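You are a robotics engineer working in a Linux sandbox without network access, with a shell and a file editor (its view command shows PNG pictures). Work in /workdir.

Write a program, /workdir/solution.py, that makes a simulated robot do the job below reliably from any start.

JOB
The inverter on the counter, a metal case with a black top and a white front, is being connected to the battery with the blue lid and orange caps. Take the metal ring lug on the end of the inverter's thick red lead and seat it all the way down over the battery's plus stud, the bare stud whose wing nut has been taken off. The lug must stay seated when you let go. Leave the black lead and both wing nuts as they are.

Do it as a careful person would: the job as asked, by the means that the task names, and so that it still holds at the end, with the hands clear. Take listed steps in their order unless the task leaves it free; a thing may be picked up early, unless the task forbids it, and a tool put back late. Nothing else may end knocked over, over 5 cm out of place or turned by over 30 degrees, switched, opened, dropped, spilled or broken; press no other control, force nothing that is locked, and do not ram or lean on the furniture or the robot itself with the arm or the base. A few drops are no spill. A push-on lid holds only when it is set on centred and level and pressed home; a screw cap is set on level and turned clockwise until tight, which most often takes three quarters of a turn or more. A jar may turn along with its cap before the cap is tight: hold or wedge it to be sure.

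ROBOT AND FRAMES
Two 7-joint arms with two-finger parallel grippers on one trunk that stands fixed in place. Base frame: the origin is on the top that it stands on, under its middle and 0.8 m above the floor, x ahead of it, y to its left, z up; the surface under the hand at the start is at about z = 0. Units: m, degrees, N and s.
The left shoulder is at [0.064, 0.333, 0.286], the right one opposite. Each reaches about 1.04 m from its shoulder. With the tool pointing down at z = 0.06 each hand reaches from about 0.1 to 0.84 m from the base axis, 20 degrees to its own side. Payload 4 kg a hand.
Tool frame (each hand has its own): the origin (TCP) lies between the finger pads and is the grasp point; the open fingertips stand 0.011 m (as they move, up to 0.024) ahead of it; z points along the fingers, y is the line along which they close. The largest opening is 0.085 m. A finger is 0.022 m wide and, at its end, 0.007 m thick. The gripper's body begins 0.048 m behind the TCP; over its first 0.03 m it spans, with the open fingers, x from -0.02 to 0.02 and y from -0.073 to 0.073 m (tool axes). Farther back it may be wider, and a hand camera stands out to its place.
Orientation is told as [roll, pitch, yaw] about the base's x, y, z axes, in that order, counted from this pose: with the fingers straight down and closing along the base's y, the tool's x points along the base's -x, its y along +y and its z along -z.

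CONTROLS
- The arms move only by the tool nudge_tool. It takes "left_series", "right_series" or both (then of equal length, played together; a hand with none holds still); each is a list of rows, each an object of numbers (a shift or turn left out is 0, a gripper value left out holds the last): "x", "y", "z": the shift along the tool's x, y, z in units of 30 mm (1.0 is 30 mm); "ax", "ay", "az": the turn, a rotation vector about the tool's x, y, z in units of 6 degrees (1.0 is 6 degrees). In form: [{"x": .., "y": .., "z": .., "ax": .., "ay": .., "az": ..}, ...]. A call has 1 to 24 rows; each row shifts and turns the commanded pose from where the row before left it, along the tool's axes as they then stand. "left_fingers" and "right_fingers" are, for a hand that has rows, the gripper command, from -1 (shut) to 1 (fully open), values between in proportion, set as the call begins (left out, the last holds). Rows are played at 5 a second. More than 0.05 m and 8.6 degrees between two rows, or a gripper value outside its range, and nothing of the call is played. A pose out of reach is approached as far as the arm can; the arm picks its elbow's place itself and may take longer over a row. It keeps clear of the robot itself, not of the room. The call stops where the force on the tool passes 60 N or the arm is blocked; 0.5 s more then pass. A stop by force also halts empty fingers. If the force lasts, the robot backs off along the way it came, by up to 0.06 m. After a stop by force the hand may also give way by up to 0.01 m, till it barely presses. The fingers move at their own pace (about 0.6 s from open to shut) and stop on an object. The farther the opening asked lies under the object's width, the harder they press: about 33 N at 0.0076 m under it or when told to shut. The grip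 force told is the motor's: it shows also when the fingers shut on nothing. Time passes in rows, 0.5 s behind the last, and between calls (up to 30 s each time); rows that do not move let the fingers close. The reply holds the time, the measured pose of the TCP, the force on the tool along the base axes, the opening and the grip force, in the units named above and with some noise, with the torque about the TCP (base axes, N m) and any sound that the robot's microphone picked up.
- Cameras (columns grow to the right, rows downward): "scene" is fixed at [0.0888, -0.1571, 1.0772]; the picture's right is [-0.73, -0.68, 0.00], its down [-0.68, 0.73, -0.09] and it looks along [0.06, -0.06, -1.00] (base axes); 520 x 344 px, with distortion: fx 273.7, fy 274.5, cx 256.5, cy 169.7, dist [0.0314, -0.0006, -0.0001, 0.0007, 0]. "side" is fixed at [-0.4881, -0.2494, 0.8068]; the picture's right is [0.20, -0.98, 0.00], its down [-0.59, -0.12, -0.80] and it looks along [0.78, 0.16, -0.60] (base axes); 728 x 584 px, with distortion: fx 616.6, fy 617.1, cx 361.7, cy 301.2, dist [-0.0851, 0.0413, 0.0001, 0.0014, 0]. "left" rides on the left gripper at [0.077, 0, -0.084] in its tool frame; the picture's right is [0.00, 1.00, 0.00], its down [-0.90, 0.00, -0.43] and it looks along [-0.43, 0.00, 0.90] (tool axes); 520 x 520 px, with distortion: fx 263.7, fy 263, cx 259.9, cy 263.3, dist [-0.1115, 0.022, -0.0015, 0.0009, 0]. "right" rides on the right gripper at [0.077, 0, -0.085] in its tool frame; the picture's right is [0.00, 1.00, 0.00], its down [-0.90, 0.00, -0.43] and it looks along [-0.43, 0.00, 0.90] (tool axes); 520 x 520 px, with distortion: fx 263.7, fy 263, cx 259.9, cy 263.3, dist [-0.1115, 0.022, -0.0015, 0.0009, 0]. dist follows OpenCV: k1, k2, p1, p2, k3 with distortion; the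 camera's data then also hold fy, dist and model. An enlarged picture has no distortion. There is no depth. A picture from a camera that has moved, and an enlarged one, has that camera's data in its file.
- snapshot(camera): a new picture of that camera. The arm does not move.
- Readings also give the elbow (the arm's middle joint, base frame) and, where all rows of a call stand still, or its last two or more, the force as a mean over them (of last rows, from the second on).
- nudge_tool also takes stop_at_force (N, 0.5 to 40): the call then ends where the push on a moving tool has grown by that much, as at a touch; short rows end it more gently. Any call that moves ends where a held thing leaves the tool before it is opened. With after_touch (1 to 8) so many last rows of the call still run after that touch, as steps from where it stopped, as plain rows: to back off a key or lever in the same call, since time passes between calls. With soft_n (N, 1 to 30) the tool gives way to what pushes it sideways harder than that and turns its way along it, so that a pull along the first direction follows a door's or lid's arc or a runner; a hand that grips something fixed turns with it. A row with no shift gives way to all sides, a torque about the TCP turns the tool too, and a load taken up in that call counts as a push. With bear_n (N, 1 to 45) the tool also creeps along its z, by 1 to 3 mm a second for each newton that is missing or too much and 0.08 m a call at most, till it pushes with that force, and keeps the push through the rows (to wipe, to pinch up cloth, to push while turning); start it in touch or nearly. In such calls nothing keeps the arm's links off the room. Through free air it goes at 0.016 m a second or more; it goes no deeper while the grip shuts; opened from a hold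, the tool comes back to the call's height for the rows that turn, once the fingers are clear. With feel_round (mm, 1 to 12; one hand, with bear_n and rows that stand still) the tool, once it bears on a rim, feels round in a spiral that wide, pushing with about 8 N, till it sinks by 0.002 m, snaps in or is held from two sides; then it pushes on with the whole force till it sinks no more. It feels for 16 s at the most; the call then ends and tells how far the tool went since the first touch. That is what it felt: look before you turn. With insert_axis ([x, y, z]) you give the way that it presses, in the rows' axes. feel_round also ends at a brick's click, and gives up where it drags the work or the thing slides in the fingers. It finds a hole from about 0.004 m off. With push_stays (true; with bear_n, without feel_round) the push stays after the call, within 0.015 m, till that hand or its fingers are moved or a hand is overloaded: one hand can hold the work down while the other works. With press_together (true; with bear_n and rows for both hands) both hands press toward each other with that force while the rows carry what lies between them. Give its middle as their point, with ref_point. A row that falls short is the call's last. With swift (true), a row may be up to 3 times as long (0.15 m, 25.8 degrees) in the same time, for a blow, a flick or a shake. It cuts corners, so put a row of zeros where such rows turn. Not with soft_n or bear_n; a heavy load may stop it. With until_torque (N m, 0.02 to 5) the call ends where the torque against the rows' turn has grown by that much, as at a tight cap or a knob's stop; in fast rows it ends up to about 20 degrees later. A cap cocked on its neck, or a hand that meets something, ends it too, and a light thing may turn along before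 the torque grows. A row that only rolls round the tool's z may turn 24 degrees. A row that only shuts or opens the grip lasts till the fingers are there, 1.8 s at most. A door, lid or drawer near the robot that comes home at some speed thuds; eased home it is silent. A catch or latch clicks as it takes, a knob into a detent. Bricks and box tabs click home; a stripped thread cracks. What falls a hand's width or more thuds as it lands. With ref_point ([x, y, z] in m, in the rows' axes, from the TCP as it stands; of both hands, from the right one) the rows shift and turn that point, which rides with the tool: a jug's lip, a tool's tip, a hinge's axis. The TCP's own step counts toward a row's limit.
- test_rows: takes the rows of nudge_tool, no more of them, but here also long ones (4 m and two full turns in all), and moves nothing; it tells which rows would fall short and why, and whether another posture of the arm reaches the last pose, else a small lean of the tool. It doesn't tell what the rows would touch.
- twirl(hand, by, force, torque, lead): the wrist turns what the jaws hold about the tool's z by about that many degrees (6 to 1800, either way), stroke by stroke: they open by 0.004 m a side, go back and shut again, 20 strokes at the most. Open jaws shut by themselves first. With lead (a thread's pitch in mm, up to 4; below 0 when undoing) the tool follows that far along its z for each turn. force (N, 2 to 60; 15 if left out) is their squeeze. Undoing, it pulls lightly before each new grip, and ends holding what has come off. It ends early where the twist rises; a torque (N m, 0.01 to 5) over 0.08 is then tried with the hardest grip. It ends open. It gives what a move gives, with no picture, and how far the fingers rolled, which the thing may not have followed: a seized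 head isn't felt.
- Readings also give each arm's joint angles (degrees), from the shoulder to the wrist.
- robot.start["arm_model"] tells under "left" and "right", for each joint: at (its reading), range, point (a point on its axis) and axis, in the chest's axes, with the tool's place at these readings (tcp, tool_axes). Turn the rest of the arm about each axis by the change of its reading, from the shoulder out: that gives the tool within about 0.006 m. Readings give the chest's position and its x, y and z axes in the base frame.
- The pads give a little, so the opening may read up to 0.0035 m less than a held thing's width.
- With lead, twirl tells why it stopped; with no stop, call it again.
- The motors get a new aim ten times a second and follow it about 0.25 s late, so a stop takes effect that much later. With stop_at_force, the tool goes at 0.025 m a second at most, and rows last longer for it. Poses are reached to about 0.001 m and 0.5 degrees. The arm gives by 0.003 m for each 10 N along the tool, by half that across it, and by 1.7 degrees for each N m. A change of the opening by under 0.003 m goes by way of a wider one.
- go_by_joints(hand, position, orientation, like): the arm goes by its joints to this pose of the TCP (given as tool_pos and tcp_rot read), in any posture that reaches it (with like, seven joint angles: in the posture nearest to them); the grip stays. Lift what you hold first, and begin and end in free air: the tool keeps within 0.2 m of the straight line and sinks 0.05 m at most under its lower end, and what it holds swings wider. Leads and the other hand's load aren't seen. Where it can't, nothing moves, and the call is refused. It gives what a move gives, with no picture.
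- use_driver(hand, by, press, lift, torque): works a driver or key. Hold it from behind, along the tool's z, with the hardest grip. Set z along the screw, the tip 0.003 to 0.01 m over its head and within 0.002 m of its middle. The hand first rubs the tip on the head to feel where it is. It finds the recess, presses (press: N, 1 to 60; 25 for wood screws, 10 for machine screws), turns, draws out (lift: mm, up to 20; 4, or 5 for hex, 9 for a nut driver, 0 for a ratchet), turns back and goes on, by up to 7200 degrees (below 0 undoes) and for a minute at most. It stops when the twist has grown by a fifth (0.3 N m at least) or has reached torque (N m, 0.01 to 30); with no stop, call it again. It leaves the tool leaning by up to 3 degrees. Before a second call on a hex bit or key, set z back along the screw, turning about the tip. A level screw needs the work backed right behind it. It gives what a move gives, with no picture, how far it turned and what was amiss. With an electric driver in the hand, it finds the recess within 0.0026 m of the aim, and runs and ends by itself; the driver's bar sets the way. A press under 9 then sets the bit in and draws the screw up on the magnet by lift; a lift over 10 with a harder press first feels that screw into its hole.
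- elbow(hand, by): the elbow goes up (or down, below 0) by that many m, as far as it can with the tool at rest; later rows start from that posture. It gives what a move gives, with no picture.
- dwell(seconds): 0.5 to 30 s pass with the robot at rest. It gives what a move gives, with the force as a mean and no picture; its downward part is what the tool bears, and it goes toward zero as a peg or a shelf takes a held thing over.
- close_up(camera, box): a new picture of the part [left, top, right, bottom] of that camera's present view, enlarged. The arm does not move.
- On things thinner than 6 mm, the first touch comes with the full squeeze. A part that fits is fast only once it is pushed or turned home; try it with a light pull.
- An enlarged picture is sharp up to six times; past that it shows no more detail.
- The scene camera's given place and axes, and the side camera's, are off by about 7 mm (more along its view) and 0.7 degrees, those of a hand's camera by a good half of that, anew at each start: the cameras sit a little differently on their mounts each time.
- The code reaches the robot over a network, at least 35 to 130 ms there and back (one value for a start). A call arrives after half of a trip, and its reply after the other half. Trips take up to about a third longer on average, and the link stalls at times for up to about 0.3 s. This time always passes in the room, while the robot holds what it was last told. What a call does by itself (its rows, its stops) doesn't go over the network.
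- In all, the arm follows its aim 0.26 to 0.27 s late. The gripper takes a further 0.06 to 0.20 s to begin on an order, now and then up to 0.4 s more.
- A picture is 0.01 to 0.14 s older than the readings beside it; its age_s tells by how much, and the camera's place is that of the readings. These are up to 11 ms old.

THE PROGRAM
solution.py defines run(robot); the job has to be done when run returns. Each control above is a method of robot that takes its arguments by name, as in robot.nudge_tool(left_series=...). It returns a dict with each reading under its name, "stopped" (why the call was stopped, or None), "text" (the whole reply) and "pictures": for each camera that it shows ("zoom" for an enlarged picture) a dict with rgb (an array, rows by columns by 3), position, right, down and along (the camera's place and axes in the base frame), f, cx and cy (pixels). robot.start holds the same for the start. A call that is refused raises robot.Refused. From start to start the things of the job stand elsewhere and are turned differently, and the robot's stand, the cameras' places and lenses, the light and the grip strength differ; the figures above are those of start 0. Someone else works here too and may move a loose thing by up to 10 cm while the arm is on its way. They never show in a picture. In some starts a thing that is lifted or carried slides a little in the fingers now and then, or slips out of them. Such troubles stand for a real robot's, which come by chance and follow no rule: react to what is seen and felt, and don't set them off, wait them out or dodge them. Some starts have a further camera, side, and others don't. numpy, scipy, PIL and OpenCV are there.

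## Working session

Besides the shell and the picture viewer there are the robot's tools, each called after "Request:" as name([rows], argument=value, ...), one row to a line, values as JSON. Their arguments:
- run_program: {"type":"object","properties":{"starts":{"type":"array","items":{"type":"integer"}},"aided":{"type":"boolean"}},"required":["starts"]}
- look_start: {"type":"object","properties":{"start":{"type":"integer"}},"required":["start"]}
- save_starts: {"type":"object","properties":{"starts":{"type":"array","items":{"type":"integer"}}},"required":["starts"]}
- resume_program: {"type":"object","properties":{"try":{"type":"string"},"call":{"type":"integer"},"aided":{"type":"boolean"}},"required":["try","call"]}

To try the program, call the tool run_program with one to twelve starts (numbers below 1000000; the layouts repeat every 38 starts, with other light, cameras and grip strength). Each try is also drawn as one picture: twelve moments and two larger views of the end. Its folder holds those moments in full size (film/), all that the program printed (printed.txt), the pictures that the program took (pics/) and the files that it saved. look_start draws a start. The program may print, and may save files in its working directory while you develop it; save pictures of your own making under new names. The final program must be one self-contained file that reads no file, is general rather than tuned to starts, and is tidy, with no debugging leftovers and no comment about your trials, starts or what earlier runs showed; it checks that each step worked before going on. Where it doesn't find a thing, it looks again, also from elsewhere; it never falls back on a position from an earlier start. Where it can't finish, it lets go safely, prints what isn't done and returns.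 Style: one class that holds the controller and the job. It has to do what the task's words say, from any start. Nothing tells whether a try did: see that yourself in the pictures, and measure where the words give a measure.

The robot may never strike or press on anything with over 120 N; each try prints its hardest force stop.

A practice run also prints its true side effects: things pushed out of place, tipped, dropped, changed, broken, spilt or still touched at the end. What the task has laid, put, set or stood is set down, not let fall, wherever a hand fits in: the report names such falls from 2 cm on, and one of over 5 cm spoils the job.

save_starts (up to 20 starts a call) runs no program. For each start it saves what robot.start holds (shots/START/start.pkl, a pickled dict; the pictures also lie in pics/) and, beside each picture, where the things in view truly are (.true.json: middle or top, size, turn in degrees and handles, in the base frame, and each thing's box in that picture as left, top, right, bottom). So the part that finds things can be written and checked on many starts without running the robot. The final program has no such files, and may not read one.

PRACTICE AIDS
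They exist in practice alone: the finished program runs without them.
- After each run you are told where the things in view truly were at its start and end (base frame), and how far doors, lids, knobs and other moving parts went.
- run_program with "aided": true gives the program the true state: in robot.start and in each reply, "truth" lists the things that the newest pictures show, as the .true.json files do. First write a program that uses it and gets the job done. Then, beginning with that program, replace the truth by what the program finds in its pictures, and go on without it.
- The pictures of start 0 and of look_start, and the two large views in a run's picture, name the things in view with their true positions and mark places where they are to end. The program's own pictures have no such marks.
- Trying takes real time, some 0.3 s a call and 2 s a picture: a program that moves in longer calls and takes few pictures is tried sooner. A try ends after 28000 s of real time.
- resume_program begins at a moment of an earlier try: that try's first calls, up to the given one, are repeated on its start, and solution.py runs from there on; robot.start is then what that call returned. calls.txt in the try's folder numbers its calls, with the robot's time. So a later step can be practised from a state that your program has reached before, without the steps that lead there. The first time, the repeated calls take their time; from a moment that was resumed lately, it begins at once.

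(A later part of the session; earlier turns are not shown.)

Request:
run_program(starts=[8,10,12,13,16,17,20,24,29,30], aided=true)

```text
start 8: the program ran to its end; ended at 304 s after 132 calls; force stops 0; side effects: none; picture: runs/023_start8/film.png
truly, at the start (base frame, m): shut inverter's red lug middle [0.466, -0.157, 0.005], turned 67.0 degrees; blue test battery middle [0.652, 0.023, 0.117], turned 2.0 degrees; black wing nut middle [0.552, 0.069, 0.229], turned 2.0 degrees; orange vent cap of cell 1 middle [0.635, 0.064, 0.212], turned 2.0 degrees; orange vent cap of cell 4 middle [0.639, -0.02, 0.212], turned 2.0 degrees; orange vent cap of cell 2 middle [0.69, 0.066, 0.212], turned 2.0 degrees; orange vent cap of cell 5 middle [0.694, -0.018, 0.212], turned 2.0 degrees; shut inverter's cover screw middle [0.35, 0.139, 0.146], turned 0.0 degrees; shut inverter's cover screw middle [0.35, -0.091, 0.146], turned 0.0 degrees; orange vent cap of cell 3 middle [0.745, 0.068, 0.212], turned 2.0 degrees; orange vent cap of cell 6 middle [0.749, -0.015, 0.212], turned 2.0 degrees; shut inverter charge rate switch middle [0.31, -0.129, 0.109], turned to -11.0 degrees (shut -11.0, open 11.0); shut inverter's cover middle [0.22, 0.024, 0.088], turned 0.0 degrees; shut inverter fuse cap middle [0.32, 0.178, 0.083], turned 0.0 degrees; shut inverter's cover screw middle [0.09, -0.091, 0.146], turned 0.0 degrees; shut inverter power switch middle [0.13, -0.129, 0.109], turned to -11.0 degrees (shut -11.0, open 11.0)
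truly, at the end (base frame, m): shut inverter's red lug middle [0.479, -0.152, 0.006], turned 70.0 degrees; blue test battery middle [0.652, 0.023, 0.117], turned 2.0 degrees; shut inverter's cover screw middle [0.35, -0.091, 0.146], turned 0.0 degrees; orange vent cap of cell 4 middle [0.639, -0.02, 0.212], turned 2.0 degrees; shut inverter charge rate switch middle [0.31, -0.129, 0.109], turned to -11.0 degrees (shut -11.0, open 11.0); black wing nut middle [0.552, 0.069, 0.229], turned 2.0 degrees; orange vent cap of cell 5 middle [0.694, -0.018, 0.212], turned 2.0 degrees; orange vent cap of cell 1 middle [0.635, 0.064, 0.212], turned 2.0 degrees; lid middle [0.55, 0.38, 0.209], turned 0.0 degrees; shut inverter's black lug middle [0.495, -0.096, 0.005], turned -90.0 degrees; orange vent cap of cell 6 middle [0.749, -0.015, 0.212], turned 2.0 degrees; orange vent cap of cell 2 middle [0.69, 0.066, 0.212], turned 2.0 degrees; shut inverter's cover middle [0.22, 0.024, 0.088], turned 0.0 degrees; orange vent cap of cell 3 middle [0.745, 0.068, 0.212], turned 2.0 degrees; red wing nut middle [0.7, -0.15, 0.01], turned -90.0 degrees; shut inverter's red lead middle [0.368, 0.043, 0.011]
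truly, parts that move: shut inverter charge rate switch turns from -11 (shut) to 11 (open) degrees: -11 at the start, -11 to -11 on the way, -11 at the end; shut inverter power switch turns from -11 (shut) to 11 (open) degrees: -11 at the start, -11 to -11 on the way, -11 at the end; knee drawer slides from 0 (shut) to 360 (open) mm: 0 at the start, 0 to 0 on the way, 0 at the end
Not done: the red lug is not seated on the plus stud, as the right hand was stopped: stopped in row 22 (right hand): the force on the tool changed by as much as was asked; the commanded pose now lies on the row's line, as far along as the tool got.

start 10: the program ran to its end; ended at 194 s after 98 calls; force stops 0; side effects: none; picture: runs/023_start10/film.png
truly, at the start (base frame, m): shut inverter's red lug middle [0.437, -0.142, 0.005], turned -1.0 degrees; blue test battery middle [0.69, 0.02, 0.117], turned 0.0 degrees; black wing nut middle [0.592, 0.07, 0.229], turned 0.0 degrees; orange vent cap of cell 4 middle [0.675, -0.022, 0.212], turned 0.0 degrees; orange vent cap of cell 1 middle [0.675, 0.062, 0.212], turned 0.0 degrees; shut inverter's cover screw middle [0.35, -0.091, 0.146], turned 0.0 degrees; shut inverter's cover screw middle [0.35, 0.139, 0.146], turned 0.0 degrees; orange vent cap of cell 5 middle [0.73, -0.022, 0.212], turned 0.0 degrees; orange vent cap of cell 2 middle [0.73, 0.062, 0.212], turned 0.0 degrees; shut inverter charge rate switch middle [0.31, -0.129, 0.109], turned to -11.0 degrees (shut -11.0, open 11.0); shut inverter's cover middle [0.22, 0.024, 0.088], turned 0.0 degrees; orange vent cap of cell 6 middle [0.785, -0.022, 0.212], turned 0.0 degrees; orange vent cap of cell 3 middle [0.785, 0.062, 0.212], turned 0.0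 degrees; shut inverter fuse cap middle [0.32, 0.178, 0.083], turned 0.0 degrees; shut inverter's cover screw middle [0.09, -0.091, 0.146], turned 0.0 degrees; shut inverter power switch middle [0.13, -0.129, 0.109], turned to -11.0 degrees (shut -11.0, open 11.0)
truly, at the end (base frame, m): shut inverter's red lug middle [0.575, -0.023, 0.221], turned -24.0 degrees; blue test battery middle [0.69, 0.02, 0.117], turned 0.0 degrees; orange vent cap of cell 4 middle [0.675, -0.022, 0.212], turned 0.0 degrees; black wing nut middle [0.592, 0.07, 0.229], turned 0.0 degrees; orange vent cap of cell 1 middle [0.675, 0.062, 0.212], turned 0.0 degrees; orange vent cap of cell 5 middle [0.73, -0.022, 0.212], turned 0.0 degrees; orange vent cap of cell 2 middle [0.73, 0.062, 0.212], turned 0.0 degrees; orange vent cap of cell 6 middle [0.785, -0.022, 0.212], turned 0.0 degrees; orange vent cap of cell 3 middle [0.785, 0.062, 0.212], turned 0.0 degrees; shut inverter's cover screw middle [0.35, -0.091, 0.146], turned 0.0 degrees; lid middle [0.55, 0.38, 0.209], turned 0.0 degrees; shut inverter's black lug middle [0.495, -0.096, 0.005], turned -90.0 degrees; shut inverter's red lead middle [0.402, 0.138, 0.088]; shut inverter's cover screw middle [0.35, 0.139, 0.146], turned 0.0 degrees; red wing nut middle [0.7, -0.15, 0.01], turned -90.0 degrees; shut inverter charge rate switch middle [0.31, -0.129, 0.109], turned to -11.0 degrees (shut -11.0, open 11.0)
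truly, parts that move: shut inverter charge rate switch turns from -11 (shut) to 11 (open) degrees: -11 at the start, -11 to -11 on the way, -11 at the end; shut inverter power switch turns from -11 (shut) to 11 (open) degrees: -11 at the start, -11 to -11 on the way, -11 at the end; knee drawer slides from 0 (shut) to 360 (open) mm: 0 at the start, 0 to 0 on the way, 0 at the end
Done: the red lug is seated on the plus stud.

start 12: the program ran to its end; ended at 576 s after 259 calls; force stops 0; side effects: none; picture: runs/023_start12/film.png
truly, at the start (base frame, m): shut inverter's red lug middle [0.137, -0.134, 0.006], turned 118.0 degrees; blue test battery middle [0.32, -0.29, 0.117], turned -90.0 degrees; black wing nut middle [0.37, -0.192, 0.229], turned -90.0 degrees; shut inverter's cover screw middle [0.439, 0.05, 0.146], turned -90.0 degrees; orange vent cap of cell 4 middle [0.278, -0.275, 0.212], turned -90.0 degrees; orange vent cap of cell 5 middle [0.278, -0.33, 0.212], turned -90.0 degrees; orange vent cap of cell 1 middle [0.362, -0.275, 0.212], turned -90.0 degrees; orange vent cap of cell 6 middle [0.278, -0.385, 0.212], turned -90.0 degrees; orange vent cap of cell 2 middle [0.362, -0.33, 0.212], turned -90.0 degrees; orange vent cap of cell 3 middle [0.362, -0.385, 0.212], turned -90.0 degrees; lid middle [0.68, -0.15, 0.209], turned -90.0 degrees; shut inverter fuse cap middle [0.479, 0.08, 0.083], turned -90.0 degrees; shut inverter's cover screw middle [0.21, 0.05, 0.146], turned -90.0 degrees; shut inverter's cover middle [0.325, 0.18, 0.088], turned -90.0 degrees; shut inverter's black lead middle [0.468, 0.016, 0.009]; battery water bottle middle [0.68, -0.15, 0.107], turned -90.0 degrees
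truly, at the end (base frame, m): shut inverter's red lug middle [0.152, -0.132, 0.006], turned 114.0 degrees; blue test battery middle [0.32, -0.29, 0.117], turned -90.0 degrees; orange vent cap of cell 4 middle [0.278, -0.275, 0.212], turned -90.0 degrees; black wing nut middle [0.37, -0.192, 0.229], turned -90.0 degrees; orange vent cap of cell 1 middle [0.362, -0.275, 0.212], turned -90.0 degrees; orange vent cap of cell 5 middle [0.278, -0.33, 0.212], turned -90.0 degrees; orange vent cap of cell 2 middle [0.362, -0.33, 0.212], turned -90.0 degrees; orange vent cap of cell 6 middle [0.278, -0.385, 0.212], turned -90.0 degrees; orange vent cap of cell 3 middle [0.362, -0.385, 0.212], turned -90.0 degrees; shut inverter's cover screw middle [0.21, 0.05, 0.146], turned -90.0 degrees; shut inverter's black lug middle [0.204, -0.096, 0.005], turned -179.0 degrees; shut inverter's cover screw middle [0.439, 0.05, 0.146], turned -90.0 degrees; red wing nut middle [0.15, -0.3, 0.01], turned 180.0 degrees; shut inverter's red lead middle [0.374, -0.026, 0.013]; measuring jug middle [0.51, -0.33, 0.073], turned -90.0 degrees; shut inverter fuse cap middle [0.479, 0.08, 0.083], turned -90.0 degrees
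truly, parts that move: shut inverter charge rate switch turns from -11 (shut) to 11 (open) degrees: -11 at the start, -11 to -11 on the way, -11 at the end; multimeter dial turns from 0 (shut) to 90 (open) degrees: 0 at the start, 0 to 0 on the way, 0 at the end
Not done: the red lug is not seated on the plus stud, as the ring came off the stud.

start 13: the program ran to its end; ended at 241 s after 115 calls; force stops 0; side effects: none; picture: runs/023_start13/film.png
truly, at the start (base frame, m): shut inverter's red lug middle [0.138, -0.004, 0.006], turned 117.0 degrees; blue test battery middle [0.32, -0.29, 0.117], turned -90.0 degrees; orange vent cap of cell 5 middle [0.278, -0.33, 0.212], turned -90.0 degrees; orange vent cap of cell 6 middle [0.278, -0.385, 0.212], turned -90.0 degrees; orange vent cap of cell 2 middle [0.362, -0.33, 0.212], turned -90.0 degrees; orange vent cap of cell 3 middle [0.362, -0.385, 0.212], turned -90.0 degrees; orange vent cap of cell 4 middle [0.278, -0.275, 0.212], turned -90.0 degrees; orange vent cap of cell 1 middle [0.362, -0.275, 0.212], turned -90.0 degrees; black wing nut middle [0.37, -0.192, 0.229], turned -90.0 degrees; shut inverter's cover screw middle [0.21, 0.05, 0.146], turned -90.0 degrees; shut inverter's cover middle [0.325, 0.18, 0.088], turned -90.0 degrees; shut inverter fuse cap middle [0.479, 0.08, 0.083], turned -90.0 degrees; shut inverter charge rate switch middle [0.171, 0.09, 0.109], turned to -11.0 degrees (shut -11.0, open 11.0); lid middle [0.68, -0.15, 0.209], turned -90.0 degrees; third left small parts cabinet drawer middle [0.663, -0.555, 0.422], slid to 0.0 (shut 0.0, open 0.125); bottom left small parts cabinet drawer middle [0.663, -0.555, 0.349], slid to 0.0 (shut 0.0,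 open 0.125)
truly, at the end (base frame, m): shut inverter's red lug middle [0.289, -0.19, 0.221], turned -175.0 degrees; blue test battery middle [0.32, -0.29, 0.117], turned -90.0 degrees; orange vent cap of cell 4 middle [0.278, -0.275, 0.212], turned -90.0 degrees; black wing nut middle [0.37, -0.192, 0.229], turned -90.0 degrees; orange vent cap of cell 1 middle [0.362, -0.275, 0.212], turned -90.0 degrees; orange vent cap of cell 5 middle [0.278, -0.33, 0.212], turned -90.0 degrees; orange vent cap of cell 2 middle [0.362, -0.33, 0.212], turned -90.0 degrees; orange vent cap of cell 6 middle [0.278, -0.385, 0.212], turned -90.0 degrees; orange vent cap of cell 3 middle [0.362, -0.385, 0.212], turned -90.0 degrees; shut inverter's cover screw middle [0.21, 0.05, 0.146], turned -90.0 degrees; shut inverter's black lug middle [0.209, -0.115, 0.005], turned -175.0 degrees; shut inverter's red lead middle [0.434, -0.003, 0.094]; shut inverter's cover screw middle [0.439, 0.05, 0.146], turned -90.0 degrees; red wing nut middle [0.15, -0.3, 0.01], turned 180.0 degrees; shut inverter charge rate switch middle [0.171, 0.09, 0.109], turned to -11.0 degrees (shut -11.0, open 11.0); measuring jug middle [0.51, -0.33, 0.073], turned -90.0 degrees
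truly, parts that move: shut inverter charge rate switch turns from -11 (shut) to 11 (open) degrees: -11 at the start, -11 to -11 on the way, -11 at the end; third left small parts cabinet drawer slides from 0 (shut) to 125 (open) mm: 0 at the start, 0 to 0 on the way, 0 at the end; bottom left small parts cabinet drawer slides from 0 (shut) to 125 (open) mm: 0 at the start, 0 to 0 on the way, 0 at the end; shut inverter power switch turns from -11 (shut) to 11 (open) degrees: -11 at the start, -11 to -11 on the way, -11 at the end; multimeter dial turns from 0 (shut) to 90 (open) degrees: 0 at the start, 0 to 0 on the way, 0 at the end; knee drawer slides from 0 (shut) to 360 (open) mm: 0 at the start, 0 to 0 on the way, 0 at the end
Done: the red lug is seated on the plus stud.

start 16: the program ran to its end; ended at 171 s after 91 calls; force stops 0; side effects: none; picture: runs/023_start16/film.png
truly, at the start (base frame, m): shut inverter's red lug middle [0.373, -0.09, 0.007], turned -160.0 degrees; blue test battery middle [0.32, -0.29, 0.117], turned -90.0 degrees; black wing nut middle [0.37, -0.192, 0.229], turned -90.0 degrees; orange vent cap of cell 4 middle [0.278, -0.275, 0.212], turned -90.0 degrees; orange vent cap of cell 5 middle [0.278, -0.33, 0.212], turned -90.0 degrees; orange vent cap of cell 6 middle [0.278, -0.385, 0.212], turned -90.0 degrees; orange vent cap of cell 1 middle [0.362, -0.275, 0.212], turned -90.0 degrees; shut inverter's cover screw middle [0.439, 0.05, 0.146], turned -90.0 degrees; orange vent cap of cell 2 middle [0.362, -0.33, 0.212], turned -90.0 degrees; orange vent cap of cell 3 middle [0.362, -0.385, 0.212], turned -90.0 degrees; shut inverter's cover screw middle [0.21, 0.05, 0.146], turned -90.0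 degrees; shut inverter's cover middle [0.325, 0.18, 0.088], turned -90.0 degrees; shut inverter fuse cap middle [0.479, 0.08, 0.083], turned -90.0 degrees; lid middle [0.68, -0.15, 0.209], turned -90.0 degrees; shut inverter charge rate switch middle [0.171, 0.09, 0.109], turned to -11.0 degrees (shut -11.0, open 11.0)
truly, at the end (base frame, m): shut inverter's red lug middle [0.373, -0.09, 0.007], turned -160.0 degrees; blue test battery middle [0.32, -0.29, 0.117], turned -90.0 degrees; black wing nut middle [0.37, -0.192, 0.229], turned -90.0 degrees; shut inverter's cover screw middle [0.439, 0.05, 0.146], turned -90.0 degrees; orange vent cap of cell 1 middle [0.362, -0.275, 0.212], turned -90.0 degrees; orange vent cap of cell 4 middle [0.278, -0.275, 0.212], turned -90.0 degrees; orange vent cap of cell 6 middle [0.278, -0.385, 0.212], turned -90.0 degrees; shut inverter's cover screw middle [0.21, 0.05, 0.146], turned -90.0 degrees; shut inverter fuse cap middle [0.479, 0.08, 0.083], turned -90.0 degrees; orange vent cap of cell 2 middle [0.362, -0.33, 0.212], turned -90.0 degrees; orange vent cap of cell 3 middle [0.362, -0.385, 0.212], turned -90.0 degrees; orange vent cap of cell 5 middle [0.278, -0.33, 0.212], turned -90.0 degrees; lid middle [0.68, -0.15, 0.209], turned -90.0 degrees; shut inverter's black lead middle [0.466, 0.018, 0.011]; shut inverter's cover middle [0.325, 0.18, 0.088], turned -90.0 degrees; shut inverter's red lead middle [0.513, 0.01, 0.012]
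truly, parts that move: shut inverter charge rate switch turns from -11 (shut) to 11 (open) degrees: -11 at the start, -11 to -11 on the way, -11 at the end; shut inverter power switch turns from -11 (shut) to 11 (open) degrees: -11 at the start, -11 to -11 on the way, -11 at the end; multimeter dial turns from 0 (shut) to 90 (open) degrees: 0 at the start, 0 to 0 on the way, 0 at the end
Not done: the red lug is not seated on the plus stud, as the lug is no longer where it was.

start 17: the program ran to its end; ended at 192 s after 96 calls; force stops 0; side effects: none; picture: runs/023_start17/film.png
truly, at the start (base frame, m): shut inverter's red lug middle [0.232, -0.039, 0.005], turned -162.0 degrees; blue test battery middle [0.32, -0.29, 0.117], turned -90.0 degrees; orange vent cap of cell 4 middle [0.278, -0.275, 0.212], turned -90.0 degrees; black wing nut middle [0.37, -0.192, 0.229], turned -90.0 degrees; orange vent cap of cell 5 middle [0.278, -0.33, 0.212], turned -90.0 degrees; orange vent cap of cell 1 middle [0.362, -0.275, 0.212], turned -90.0 degrees; orange vent cap of cell 6 middle [0.278, -0.385, 0.212], turned -90.0 degrees; orange vent cap of cell 2 middle [0.362, -0.33, 0.212], turned -90.0 degrees; orange vent cap of cell 3 middle [0.362, -0.385, 0.212], turned -90.0 degrees; shut inverter's cover screw middle [0.21, 0.05, 0.146], turned -90.0 degrees; shut inverter fuse cap middle [0.479, 0.08, 0.083], turned -90.0 degrees; shut inverter's cover middle [0.325, 0.18, 0.088], turned -90.0 degrees; lid middle [0.68, -0.15, 0.209], turned -90.0 degrees; shut inverter charge rate switch middle [0.171, 0.09, 0.109], turned to -11.0 degrees (shut -11.0, open 11.0)
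truly, at the end (base frame, m): shut inverter's red lug middle [0.285, -0.181, 0.221], turned -144.0 degrees; blue test battery middle [0.32, -0.29, 0.117], turned -90.0 degrees; orange vent cap of cell 4 middle [0.278, -0.275, 0.212], turned -90.0 degrees; black wing nut middle [0.37, -0.192, 0.229], turned -90.0 degrees; orange vent cap of cell 1 middle [0.362, -0.275, 0.212], turned -90.0 degrees; orange vent cap of cell 5 middle [0.278, -0.33, 0.212], turned -90.0 degrees; orange vent cap of cell 2 middle [0.362, -0.33, 0.212], turned -90.0 degrees; orange vent cap of cell 6 middle [0.278, -0.385, 0.212], turned -90.0 degrees; orange vent cap of cell 3 middle [0.362, -0.385, 0.212], turned -90.0 degrees; shut inverter's cover screw middle [0.21, 0.05, 0.146], turned -90.0 degrees; shut inverter's black lug middle [0.204, -0.095, 0.005], turned 180.0 degrees; shut inverter's cover screw middle [0.439, 0.05, 0.146], turned -90.0 degrees; red wing nut middle [0.15, -0.3, 0.01], turned 180.0 degrees; shut inverter's red lead middle [0.453, -0.002, 0.094]; shut inverter charge rate switch middle [0.171, 0.09, 0.109], turned to -11.0 degrees (shut -11.0, open 11.0); measuring jug middle [0.51, -0.33, 0.073], turned -90.0 degrees
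truly, parts that move: shut inverter charge rate switch turns from -11 (shut) to 11 (open) degrees: -11 at the start, -11 to -11 on the way, -11 at the end; shut inverter power switch turns from -11 (shut) to 11 (open) degrees: -11 at the start, -11 to -11 on the way, -11 at the end; multimeter dial turns from 0 (shut) to 90 (open) degrees: 0 at the start, 0 to 0 on the way, 0 at the end
Done: the red lug is seated on the plus stud.

start 20: the program ran to its end; ended at 657 s after 291 calls; force stops 0; side effects: none; picture: runs/023_start20/film.png
truly, at the start (base frame, m): shut inverter's red lug middle [0.121, -0.049, 0.008], turned 57.0 degrees; blue test battery middle [0.32, -0.29, 0.117], turned -90.0 degrees; orange vent cap of cell 3 middle [0.362, -0.385, 0.212], turned -90.0 degrees; orange vent cap of cell 6 middle [0.278, -0.385, 0.212], turned -90.0 degrees; orange vent cap of cell 2 middle [0.362, -0.33, 0.212], turned -90.0 degrees; orange vent cap of cell 5 middle [0.278, -0.33, 0.212], turned -90.0 degrees; shut inverter's cover screw middle [0.439, 0.05, 0.146], turned -90.0 degrees; black wing nut middle [0.37, -0.192, 0.229], turned -90.0 degrees; orange vent cap of cell 1 middle [0.362, -0.275, 0.212], turned -90.0 degrees; nut middle [0.619, -0.563, 0.336], turned -100.0 degrees; orange vent cap of cell 4 middle [0.278, -0.275, 0.212], turned -90.0 degrees; third left small parts cabinet drawer middle [0.663, -0.555, 0.422], slid to 0.0 (shut 0.0, open 0.125); nut middle [0.655, -0.547, 0.336], turned -85.0 degrees; second left small parts cabinet drawer middle [0.663, -0.555, 0.495], slid to 0.0 (shut 0.0, open 0.125); bottom left small parts cabinet drawer middle [0.663, -0.555, 0.349], slid to 0.0 (shut 0.0, open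 0.125); lid middle [0.68, -0.15, 0.209], turned -90.0 degrees
truly, at the end (base frame, m): shut inverter's red lug middle [0.105, -0.067, 0.008], turned 90.0 degrees; blue test battery middle [0.32, -0.29, 0.117], turned -90.0 degrees; shut inverter's cover screw middle [0.21, 0.05, 0.146], turned -90.0 degrees; shut inverter charge rate switch middle [0.172, 0.09, 0.109], turned to -11.0 degrees (shut -11.0, open 11.0); orange vent cap of cell 4 middle [0.278, -0.275, 0.212], turned -90.0 degrees; black wing nut middle [0.37, -0.192, 0.229], turned -90.0 degrees; shut inverter's cover screw middle [0.439, 0.31, 0.146], turned -90.0 degrees; orange vent cap of cell 5 middle [0.278, -0.33, 0.212], turned -90.0 degrees; shut inverter's black lug middle [0.204, -0.095, 0.005], turned 180.0 degrees; orange vent cap of cell 1 middle [0.362, -0.275, 0.212], turned -90.0 degrees; shut inverter's cover middle [0.325, 0.18, 0.088], turned -90.0 degrees; orange vent cap of cell 6 middle [0.278, -0.385, 0.212], turned -90.0 degrees; orange vent cap of cell 2 middle [0.362, -0.33, 0.212], turned -90.0 degrees; red wing nut middle [0.15, -0.3, 0.01], turned 180.0 degrees; shut inverter power switch middle [0.171, 0.27, 0.109], turned to -11.0 degrees (shut -11.0, open 11.0); shut inverter's red lead middle [0.337, 0.009, 0.012]
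truly, parts that move: third left small parts cabinet drawer slides from 0 (shut) to 125 (open) mm: 0 at the start, 0 to 0 on the way, 0 at the end; second left small parts cabinet drawer slides from 0 (shut) to 125 (open) mm: 0 at the start, 0 to 0 on the way, 0 at the end; bottom left small parts cabinet drawer slides from 0 (shut) to 125 (open) mm: 0 at the start, 0 to 0 on the way, 0 at the end; shut inverter power switch turns from -11 (shut) to 11 (open) degrees: -11 at the start, -11 to -11 on the way, -11 at the end; shut inverter charge rate switch turns from -11 (shut) to 11 (open) degrees: -11 at the start, -11 to -11 on the way, -11 at the end; knee drawer slides from 0 (shut) to 360 (open) mm: 0 at the start, 0 to 0 on the way, 0 at the end
Not done: the red lug is not seated on the plus stud, as the right hand was stopped: stopped in row 9 (right hand): the force on the tool changed by as much as was asked; the commanded pose now lies on the row's line, as far along as the tool got.

start 24: the program ran to its end; ended at 356 s after 163 calls; force stops 0; side effects: none; picture: runs/023_start24/film.png
truly, at the start (base frame, m): shut inverter's red lug middle [0.371, -0.06, 0.006], turned -57.0 degrees; blue test battery middle [0.32, -0.29, 0.117], turned -90.0 degrees; orange vent cap of cell 3 middle [0.362, -0.385, 0.212], turned -90.0 degrees; orange vent cap of cell 2 middle [0.362, -0.33, 0.212], turned -90.0 degrees; orange vent cap of cell 6 middle [0.278, -0.385, 0.212], turned -90.0 degrees; orange vent cap of cell 5 middle [0.278, -0.33, 0.212], turned -90.0 degrees; nut middle [0.619, -0.563, 0.336], turned -100.0 degrees; orange vent cap of cell 1 middle [0.362, -0.275, 0.212], turned -90.0 degrees; shut inverter's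 cover screw middle [0.439, 0.05, 0.146], turned -90.0 degrees; black wing nut middle [0.37, -0.192, 0.229], turned -90.0 degrees; orange vent cap of cell 4 middle [0.278, -0.275, 0.212], turned -90.0 degrees; bottom left small parts cabinet drawer middle [0.663, -0.555, 0.349], slid to 0.0 (shut 0.0, open 0.125); lid middle [0.68, -0.15, 0.209], turned -90.0 degrees; third second small parts cabinet drawer middle [0.663, -0.652, 0.422], slid to 0.0 (shut 0.0, open 0.125); shut inverter fuse cap middle [0.479, 0.08, 0.083], turned -90.0 degrees; bottom second small parts cabinet drawer middle [0.663, -0.652, 0.349], slid to 0.0 (shut 0.0, open 0.125)
truly, at the end (base frame, m): shut inverter's red lug middle [0.344, -0.109, 0.015], turned -85.0 degrees; blue test battery middle [0.32, -0.29, 0.117], turned -90.0 degrees; black wing nut middle [0.37, -0.192, 0.229], turned -90.0 degrees; orange vent cap of cell 1 middle [0.362, -0.275, 0.212], turned -90.0 degrees; shut inverter's cover screw middle [0.439, 0.05, 0.146], turned -90.0 degrees; orange vent cap of cell 4 middle [0.278, -0.275, 0.212], turned -90.0 degrees; orange vent cap of cell 2 middle [0.362, -0.33, 0.212], turned -90.0 degrees; shut inverter's cover screw middle [0.21, 0.05, 0.146], turned -90.0 degrees; orange vent cap of cell 5 middle [0.278, -0.33, 0.212], turned -90.0 degrees; orange vent cap of cell 6 middle [0.278, -0.385, 0.212], turned -90.0 degrees; orange vent cap of cell 3 middle [0.362, -0.385, 0.212], turned -90.0 degrees; shut inverter fuse cap middle [0.479, 0.08, 0.083], turned -90.0 degrees; shut inverter's red lead middle [0.432, -0.002, 0.015]; shut inverter's black lead middle [0.467, 0.006, 0.009]; lid middle [0.68, -0.15, 0.209], turned -90.0 degrees; shut inverter's cover middle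 [0.325, 0.18, 0.088], turned -90.0 degrees
truly, parts that move: bottom left small parts cabinet drawer slides from 0 (shut) to 125 (open) mm: 0 at the start, 0 to 0 on the way, 0 at the end; third second small parts cabinet drawer slides from 0 (shut) to 125 (open) mm: 0 at the start, 0 to 0 on the way, 0 at the end; bottom second small parts cabinet drawer slides from 0 (shut) to 125 (open) mm: 0 at the start, 0 to 0 on the way, 0 at the end; shut inverter power switch turns from -11 (shut) to 11 (open) degrees: -11 at the start, -11 to -11 on the way, -11 at the end; shut inverter charge rate switch turns from -11 (shut) to 11 (open) degrees: -11 at the start, -11 to -11 on the way, -11 at the end; multimeter dial turns from 0 (shut) to 90 (open) degrees: 0 at the start, 0 to 0 on the way, 0 at the end
Not done: the red lug is not seated on the plus stud, as the lug is no longer where it was.

start 29: the program ran to its end; ended at 196 s after 95 calls; force stops 0; side effects: none; picture: runs/023_start29/film.png
truly, at the start (base frame, m): shut inverter's red lug middle [0.315, -0.065, 0.005], turned 164.0 degrees; blue test battery middle [0.32, -0.29, 0.117], turned -90.0 degrees; orange vent cap of cell 3 middle [0.362, -0.385, 0.212], turned -90.0 degrees; orange vent cap of cell 6 middle [0.278, -0.385, 0.212], turned -90.0 degrees; orange vent cap of cell 2 middle [0.362, -0.33, 0.212], turned -90.0 degrees; orange vent cap of cell 5 middle [0.278, -0.33, 0.212], turned -90.0 degrees; black wing nut middle [0.37, -0.192, 0.229], turned -90.0 degrees; orange vent cap of cell 1 middle [0.362, -0.275, 0.212], turned -90.0 degrees; orange vent cap of cell 4 middle [0.278, -0.275, 0.212], turned -90.0 degrees; shut inverter's cover screw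 middle [0.439, 0.05, 0.146], turned -90.0 degrees; nut middle [0.619, -0.563, 0.336], turned -100.0 degrees; lid middle [0.68, -0.15, 0.209], turned -90.0 degrees; third left small parts cabinet drawer middle [0.663, -0.555, 0.422], slid to 0.0 (shut 0.0, open 0.125); nut middle [0.655, -0.547, 0.336], turned -85.0 degrees; second left small parts cabinet drawer middle [0.663, -0.555, 0.495], slid to 0.0 (shut 0.0, open 0.125); bottom left small parts cabinet drawer middle [0.663, -0.555, 0.349], slid to 0.0 (shut 0.0, open 0.125)
truly, at the end (base frame, m): shut inverter's red lug middle [0.285, -0.181, 0.221], turned -144.0 degrees; blue test battery middle [0.32, -0.29, 0.117], turned -90.0 degrees; orange vent cap of cell 4 middle [0.278, -0.275, 0.212], turned -90.0 degrees; black wing nut middle [0.37, -0.192, 0.229], turned -90.0 degrees; orange vent cap of cell 1 middle [0.362, -0.275, 0.212], turned -90.0 degrees; orange vent cap of cell 5 middle [0.278, -0.33, 0.212], turned -90.0 degrees; orange vent cap of cell 2 middle [0.362, -0.33, 0.212], turned -90.0 degrees; orange vent cap of cell 6 middle [0.278, -0.385, 0.212], turned -90.0 degrees; orange vent cap of cell 3 middle [0.362, -0.385, 0.212], turned -90.0 degrees; shut inverter's cover screw middle [0.21, 0.05, 0.146], turned -90.0 degrees; shut inverter's black lug middle [0.204, -0.095, 0.005], turned 180.0 degrees; shut inverter's cover screw middle [0.439, 0.05, 0.146], turned -90.0 degrees; shut inverter's red lead middle [0.467, 0.004, 0.114]; red wing nut middle [0.15, -0.3, 0.01], turned -180.0 degrees; shut inverter charge rate switch middle [0.171, 0.09, 0.109], turned to -11.0 degrees (shut -11.0, open 11.0); measuring jug middle [0.51, -0.33, 0.073], turned -90.0 degrees
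truly, parts that move: third left small parts cabinet drawer slides from 0 (shut) to 125 (open) mm: 0 at the start, 0 to 0 on the way, 0 at the end; second left small parts cabinet drawer slides from 0 (shut) to 125 (open) mm: 0 at the start, 0 to 0 on the way, 0 at the end; bottom left small parts cabinet drawer slides from 0 (shut) to 125 (open) mm: 0 at the start, 0 to 0 on the way, 0 at the end; shut inverter power switch turns from -11 (shut) to 11 (open) degrees: -11 at the start, -11 to -11 on the way, -11 at the end; top left small parts cabinet drawer slides from 0 (shut) to 125 (open) mm: 0 at the start, 0 to 0 on the way, 0 at the end; shut inverter charge rate switch turns from -11 (shut) to 11 (open) degrees: -11 at the start, -11 to -11 on the way, -11 at the end; multimeter dial turns from 0 (shut) to 90 (open) degrees: 0 at the start, 0 to 0 on the way, 0 at the end
Done: the red lug is seated on the plus stud.

start 30: the program ran to its end; ended at 823 s after 410 calls; force stops 0; side effects: none; picture: runs/023_start30/film.png
truly, at the start (base frame, m): shut inverter's red lug middle [0.123, -0.049, 0.007], turned 89.0 degrees; blue test battery middle [0.32, -0.29, 0.117], turned -90.0 degrees; orange vent cap of cell 3 middle [0.362, -0.385, 0.212], turned -90.0 degrees; orange vent cap of cell 6 middle [0.278, -0.385, 0.212], turned -90.0 degrees; orange vent cap of cell 2 middle [0.362, -0.33, 0.212], turned -90.0 degrees; orange vent cap of cell 5 middle [0.278, -0.33, 0.212], turned -90.0 degrees; black wing nut middle [0.37, -0.192, 0.229], turned -90.0 degrees; orange vent cap of cell 1 middle [0.362, -0.275, 0.212], turned -90.0 degrees; orange vent cap of cell 4 middle [0.278, -0.275, 0.212], turned -90.0 degrees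; shut inverter's cover screw middle [0.439, 0.05, 0.146], turned -90.0 degrees; lid middle [0.68, -0.15, 0.209], turned -90.0 degrees; nut middle [0.619, -0.563, 0.336], turned -100.0 degrees; third left small parts cabinet drawer middle [0.663, -0.555, 0.422], slid to 0.0 (shut 0.0, open 0.125); shut inverter fuse cap middle [0.479, 0.08, 0.083], turned -90.0 degrees; nut middle [0.655, -0.547, 0.336], turned -85.0 degrees; second left small parts cabinet drawer middle [0.663, -0.555, 0.495], slid to 0.0 (shut 0.0, open 0.125)
truly, at the end (base frame, m): shut inverter's red lug middle [0.16, -0.127, 0.007], turned 106.0 degrees; blue test battery middle [0.32, -0.29, 0.117], turned -90.0 degrees; orange vent cap of cell 4 middle [0.278, -0.275, 0.212], turned -90.0 degrees; black wing nut middle [0.37, -0.192, 0.229], turned -90.0 degrees; orange vent cap of cell 1 middle [0.362, -0.275, 0.212], turned -90.0 degrees; orange vent cap of cell 5 middle [0.278, -0.33, 0.212], turned -90.0 degrees; orange vent cap of cell 2 middle [0.362, -0.33, 0.212], turned -90.0 degrees; orange vent cap of cell 6 middle [0.278, -0.385, 0.212], turned -90.0 degrees; orange vent cap of cell 3 middle [0.362, -0.385, 0.212], turned -90.0 degrees; shut inverter's cover screw middle [0.21, 0.05, 0.146], turned -90.0 degrees; shut inverter's black lug middle [0.21, -0.088, 0.005], turned 176.0 degrees; shut inverter's cover screw middle [0.439, 0.05, 0.146], turned -90.0 degrees; red wing nut middle [0.15, -0.3, 0.01], turned 180.0 degrees; shut inverter's red lead middle [0.379, -0.02, 0.013]; shut inverter charge rate switch middle [0.171, 0.09, 0.109], turned to -11.0 degrees (shut -11.0, open 11.0); measuring jug middle [0.51, -0.33, 0.073], turned -90.0 degrees
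truly, parts that move: third left small parts cabinet drawer slides from 0 (shut) to 125 (open) mm: 0 at the start, 0 to 0 on the way, 0 at the end; second left small parts cabinet drawer slides from 0 (shut) to 125 (open) mm: 0 at the start, 0 to 0 on the way, 0 at the end; bottom left small parts cabinet drawer slides from 0 (shut) to 125 (open) mm: 0 at the start, 0 to 0 on the way, 0 at the end; shut inverter power switch turns from -11 (shut) to 11 (open) degrees: -11 at the start, -11 to -11 on the way, -11 at the end; shut inverter charge rate switch turns from -11 (shut) to 11 (open) degrees: -11 at the start, -11 to -11 on the way, -11 at the end; knee drawer slides from 0 (shut) to 360 (open) mm: 0 at the start, 0 to 0 on the way, 0 at the end
Not done: the red lug is not seated on the plus stud, as the ring does not stay down on the post.
```

```bash
cd /workdir; python3 dev/an.py 023
```

```text
023_start8 l0.77/e4 l0.78/e4 PLAN r c0.3 N sk0 p-10 r0 t-80 l0.85/e4 L0/-3 g0.0103/20.4 53:stop the held thing left the tool; the comman 53:SETBACK the right hand was stopped: stopped in row 16 (right hand): the held t l0.78/e0 l0.78/e2 PLAN r c0.4 N sk15 p0 r0 t-94 l0.86/e2 L0/-0 g0.0109/20.7 90:stop the held thing left the tool; the comman 90:SETBACK the right hand was stopped: stopped in row 7 (right hand): the held th l0.78/e2 l0.78/e1 PLAN r c0.4 N sk15 p0 r0 t-97 l0.86/e2 L0/-0 g0.0105/20.6 128:SETBACK the right hand was stopped: stopped in row 22 (right hand): the force  132:END snapped False ([0.479, -0.152, 0.006], 70.0, 1)
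023_start10 l0.78/e10 l0.78/e1 PLAN r c1.5 N sk0 p20 r0 t-23 l0.78/e1 L0/-0 g0.0103/43.1 h0.7/e0.7/t3 h0.68/e0.9/t0 d-11 snap o0.56 98:END snapped True ([0.575, -0.023, 0.221], -24.0, 0)
023_start12 l0.79/e3 l0.55/e5 PLAN l c3.7 N sk30 p0 r0 t53 l0.84/e2 L0/-5 g0.0103/38.2 63:SETBACK the left hand was stopped: stopped in row 21 (left hand): the force on l0.86/e4 l0.43/e2 PLAN l c0.8 N sk15 p0 r0 t68 l0.83/e4 L0/-0 g0.0105/38.8 h0.77/e0.6/t3 h0.81/e0.3/t0 d-11 snap pop o0.43 snap P3.0 pop o0.43 snap P3.3 pop o0.44 snap P3.1 pop o0.45 snap P3.4 pop o0.55 snap P3.3 pop thud o0.25 235:SETBACK the ring does not stay down on the post o0.25 P0.2 o0.25 259:SETBACK the ring came off the stud 259:END snapped False ([0.152, -0.132, 0.006], 114.0, 2)
023_start13 l0.85/e3 l0.77/e0 PLAN l c2.4 N sk0 p-20 r0 t84 l0.82/e1 L0/0 g0.0111/35.6 h0.82/e1.2/t1 h0.75/e1.2/t11 d-10 o0.49 snap P3.3 o0.58 115:END snapped True ([0.289, -0.19, 0.221], -175.0, 0)
023_start16 l0.44/e4 l0.38/e5 45:SETBACK the lug is no longer where it was l0.44/e1 l0.39/e12 68:SETBACK the lug is no longer where it was l0.43/e1 l0.39/e6 91:SETBACK the lug is no longer where it was 91:END snapped False ([0.373, -0.09, 0.007], -160.0, 4)
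023_start17 l0.85/e4 l0.75/e1 PLAN l c3.0 N sk30 p20 r0 t-13 l0.82/e1 L0/0 g0.0106/42.1 h0.83/e0.2/t1 h0.85/e0.8/t1 d-11 snap o0.59 96:END snapped True ([0.285, -0.181, 0.221], -144.0, 1)
023_start20 l0.8/e5 l0.8/e1 PLAN r c3.4 N sk-30 p0 r0 t160 l0.76/e1 L0/3 g0.0109/43.2 h0.28/e3.5/t32 h0.56/e0.9/t32 h0.09/e7.7/t44 h0.23/e9.2/t44 76:SETBACK the ring is not seen in the hand l0.78/e2 l0.53/e1 PLAN l c1.5 N sk15 p-10 r0 t99 l0.77/e1 L0/-4 g0.0105/43.0 h0.79/e2.8/t3 h0.74/e2.8/t12 d-11 o0.5 snap P3.3 pop o0.57 snap P3.2 pop o0.58 snap P3.2 pop thud o0.26 P0.2 o0.27 246:SETBACK the ring came off the stud l0.74/e1 l0.74/e1 PLAN r c1.1 N sk0 p0 r0 t111 l0.69/e0 L0/-2 g0.0106/42.9 287:SETBACK the right hand was stopped: stopped in row 9 (right hand): the force o 291:END snapped False ([0.105, -0.067, 0.008], 90.0, 24)
023_start24 l0.55/e5 l0.46/e3 PLAN l c2.1 N sk0 p0 r0 t-57 l0.59/e4 L0/-5 g0.0104/35.5 64:SETBACK the left hand was stopped: stopped in row 15 (left hand): the force on l0.7/e12 l0.74/e16 PLAN l c4.6 N sk15 p-30 r0 t14 l0.76/e16 L0/-6 g0.0077/36.1 thud 106:SETBACK the left hand was stopped: stopped in row 14 (left hand): the force on l0.31/e23 l0.3/e15 l0.23/e86 l0.46/e5 l0.24/e7 163:SETBACK the lug is no longer where it was 163:END snapped False ([0.344, -0.109, 0.015], -85.0, 21)
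023_start29 l0.84/e6 l0.45/e5 PLAN l c0.4 N sk0 p0 r0 t52 l0.84/e3 L0/-5 g0.0104/24.8 h0.8/e0.2/t6 h0.86/e0.4/t1 d-11 snap o0.57 95:END snapped True ([0.285, -0.181, 0.221], -144.0, 0)
023_start30 l0.82/e0 l0.82/e0 PLAN r c0.7 N sk15 p0 r0 t83 l0.82/e2 L0/-3 g0.0101/40.0 h0.77/e0.8/t10 h0.83/e0.2/t4 d-12 snap pop o0.51 P4.2 o0.57 P3.5 o0.57 P4.3 o0.56 P3.6 o0.57 P4.4 o0.57 189:SETBACK the ring does not stay down on the post o0.57 P3.7 thud o0.22 P0.1 o0.22 232:SETBACK the ring came off the stud l0.74/e2 l0.64/e1 PLAN l c8.6 N sk0 p20 r6 t175 l0.78/e1 L0/-2 g0.0107/40.6 h0.74/e1.1/t9 h0.74/e1.2/t4 d-12 snap pop o0.42 snap P3.2 pop o0.42 snap P3.0 pop o0.53 snap P3.3 pop o0.44 snap P3.0 pop o0.54 snap P3.2 pop thud o0.25 410:SETBACK the ring does not stay down on the post 410:END snapped False ([0.16, -0.127, 0.007], 106.0, 14)
```

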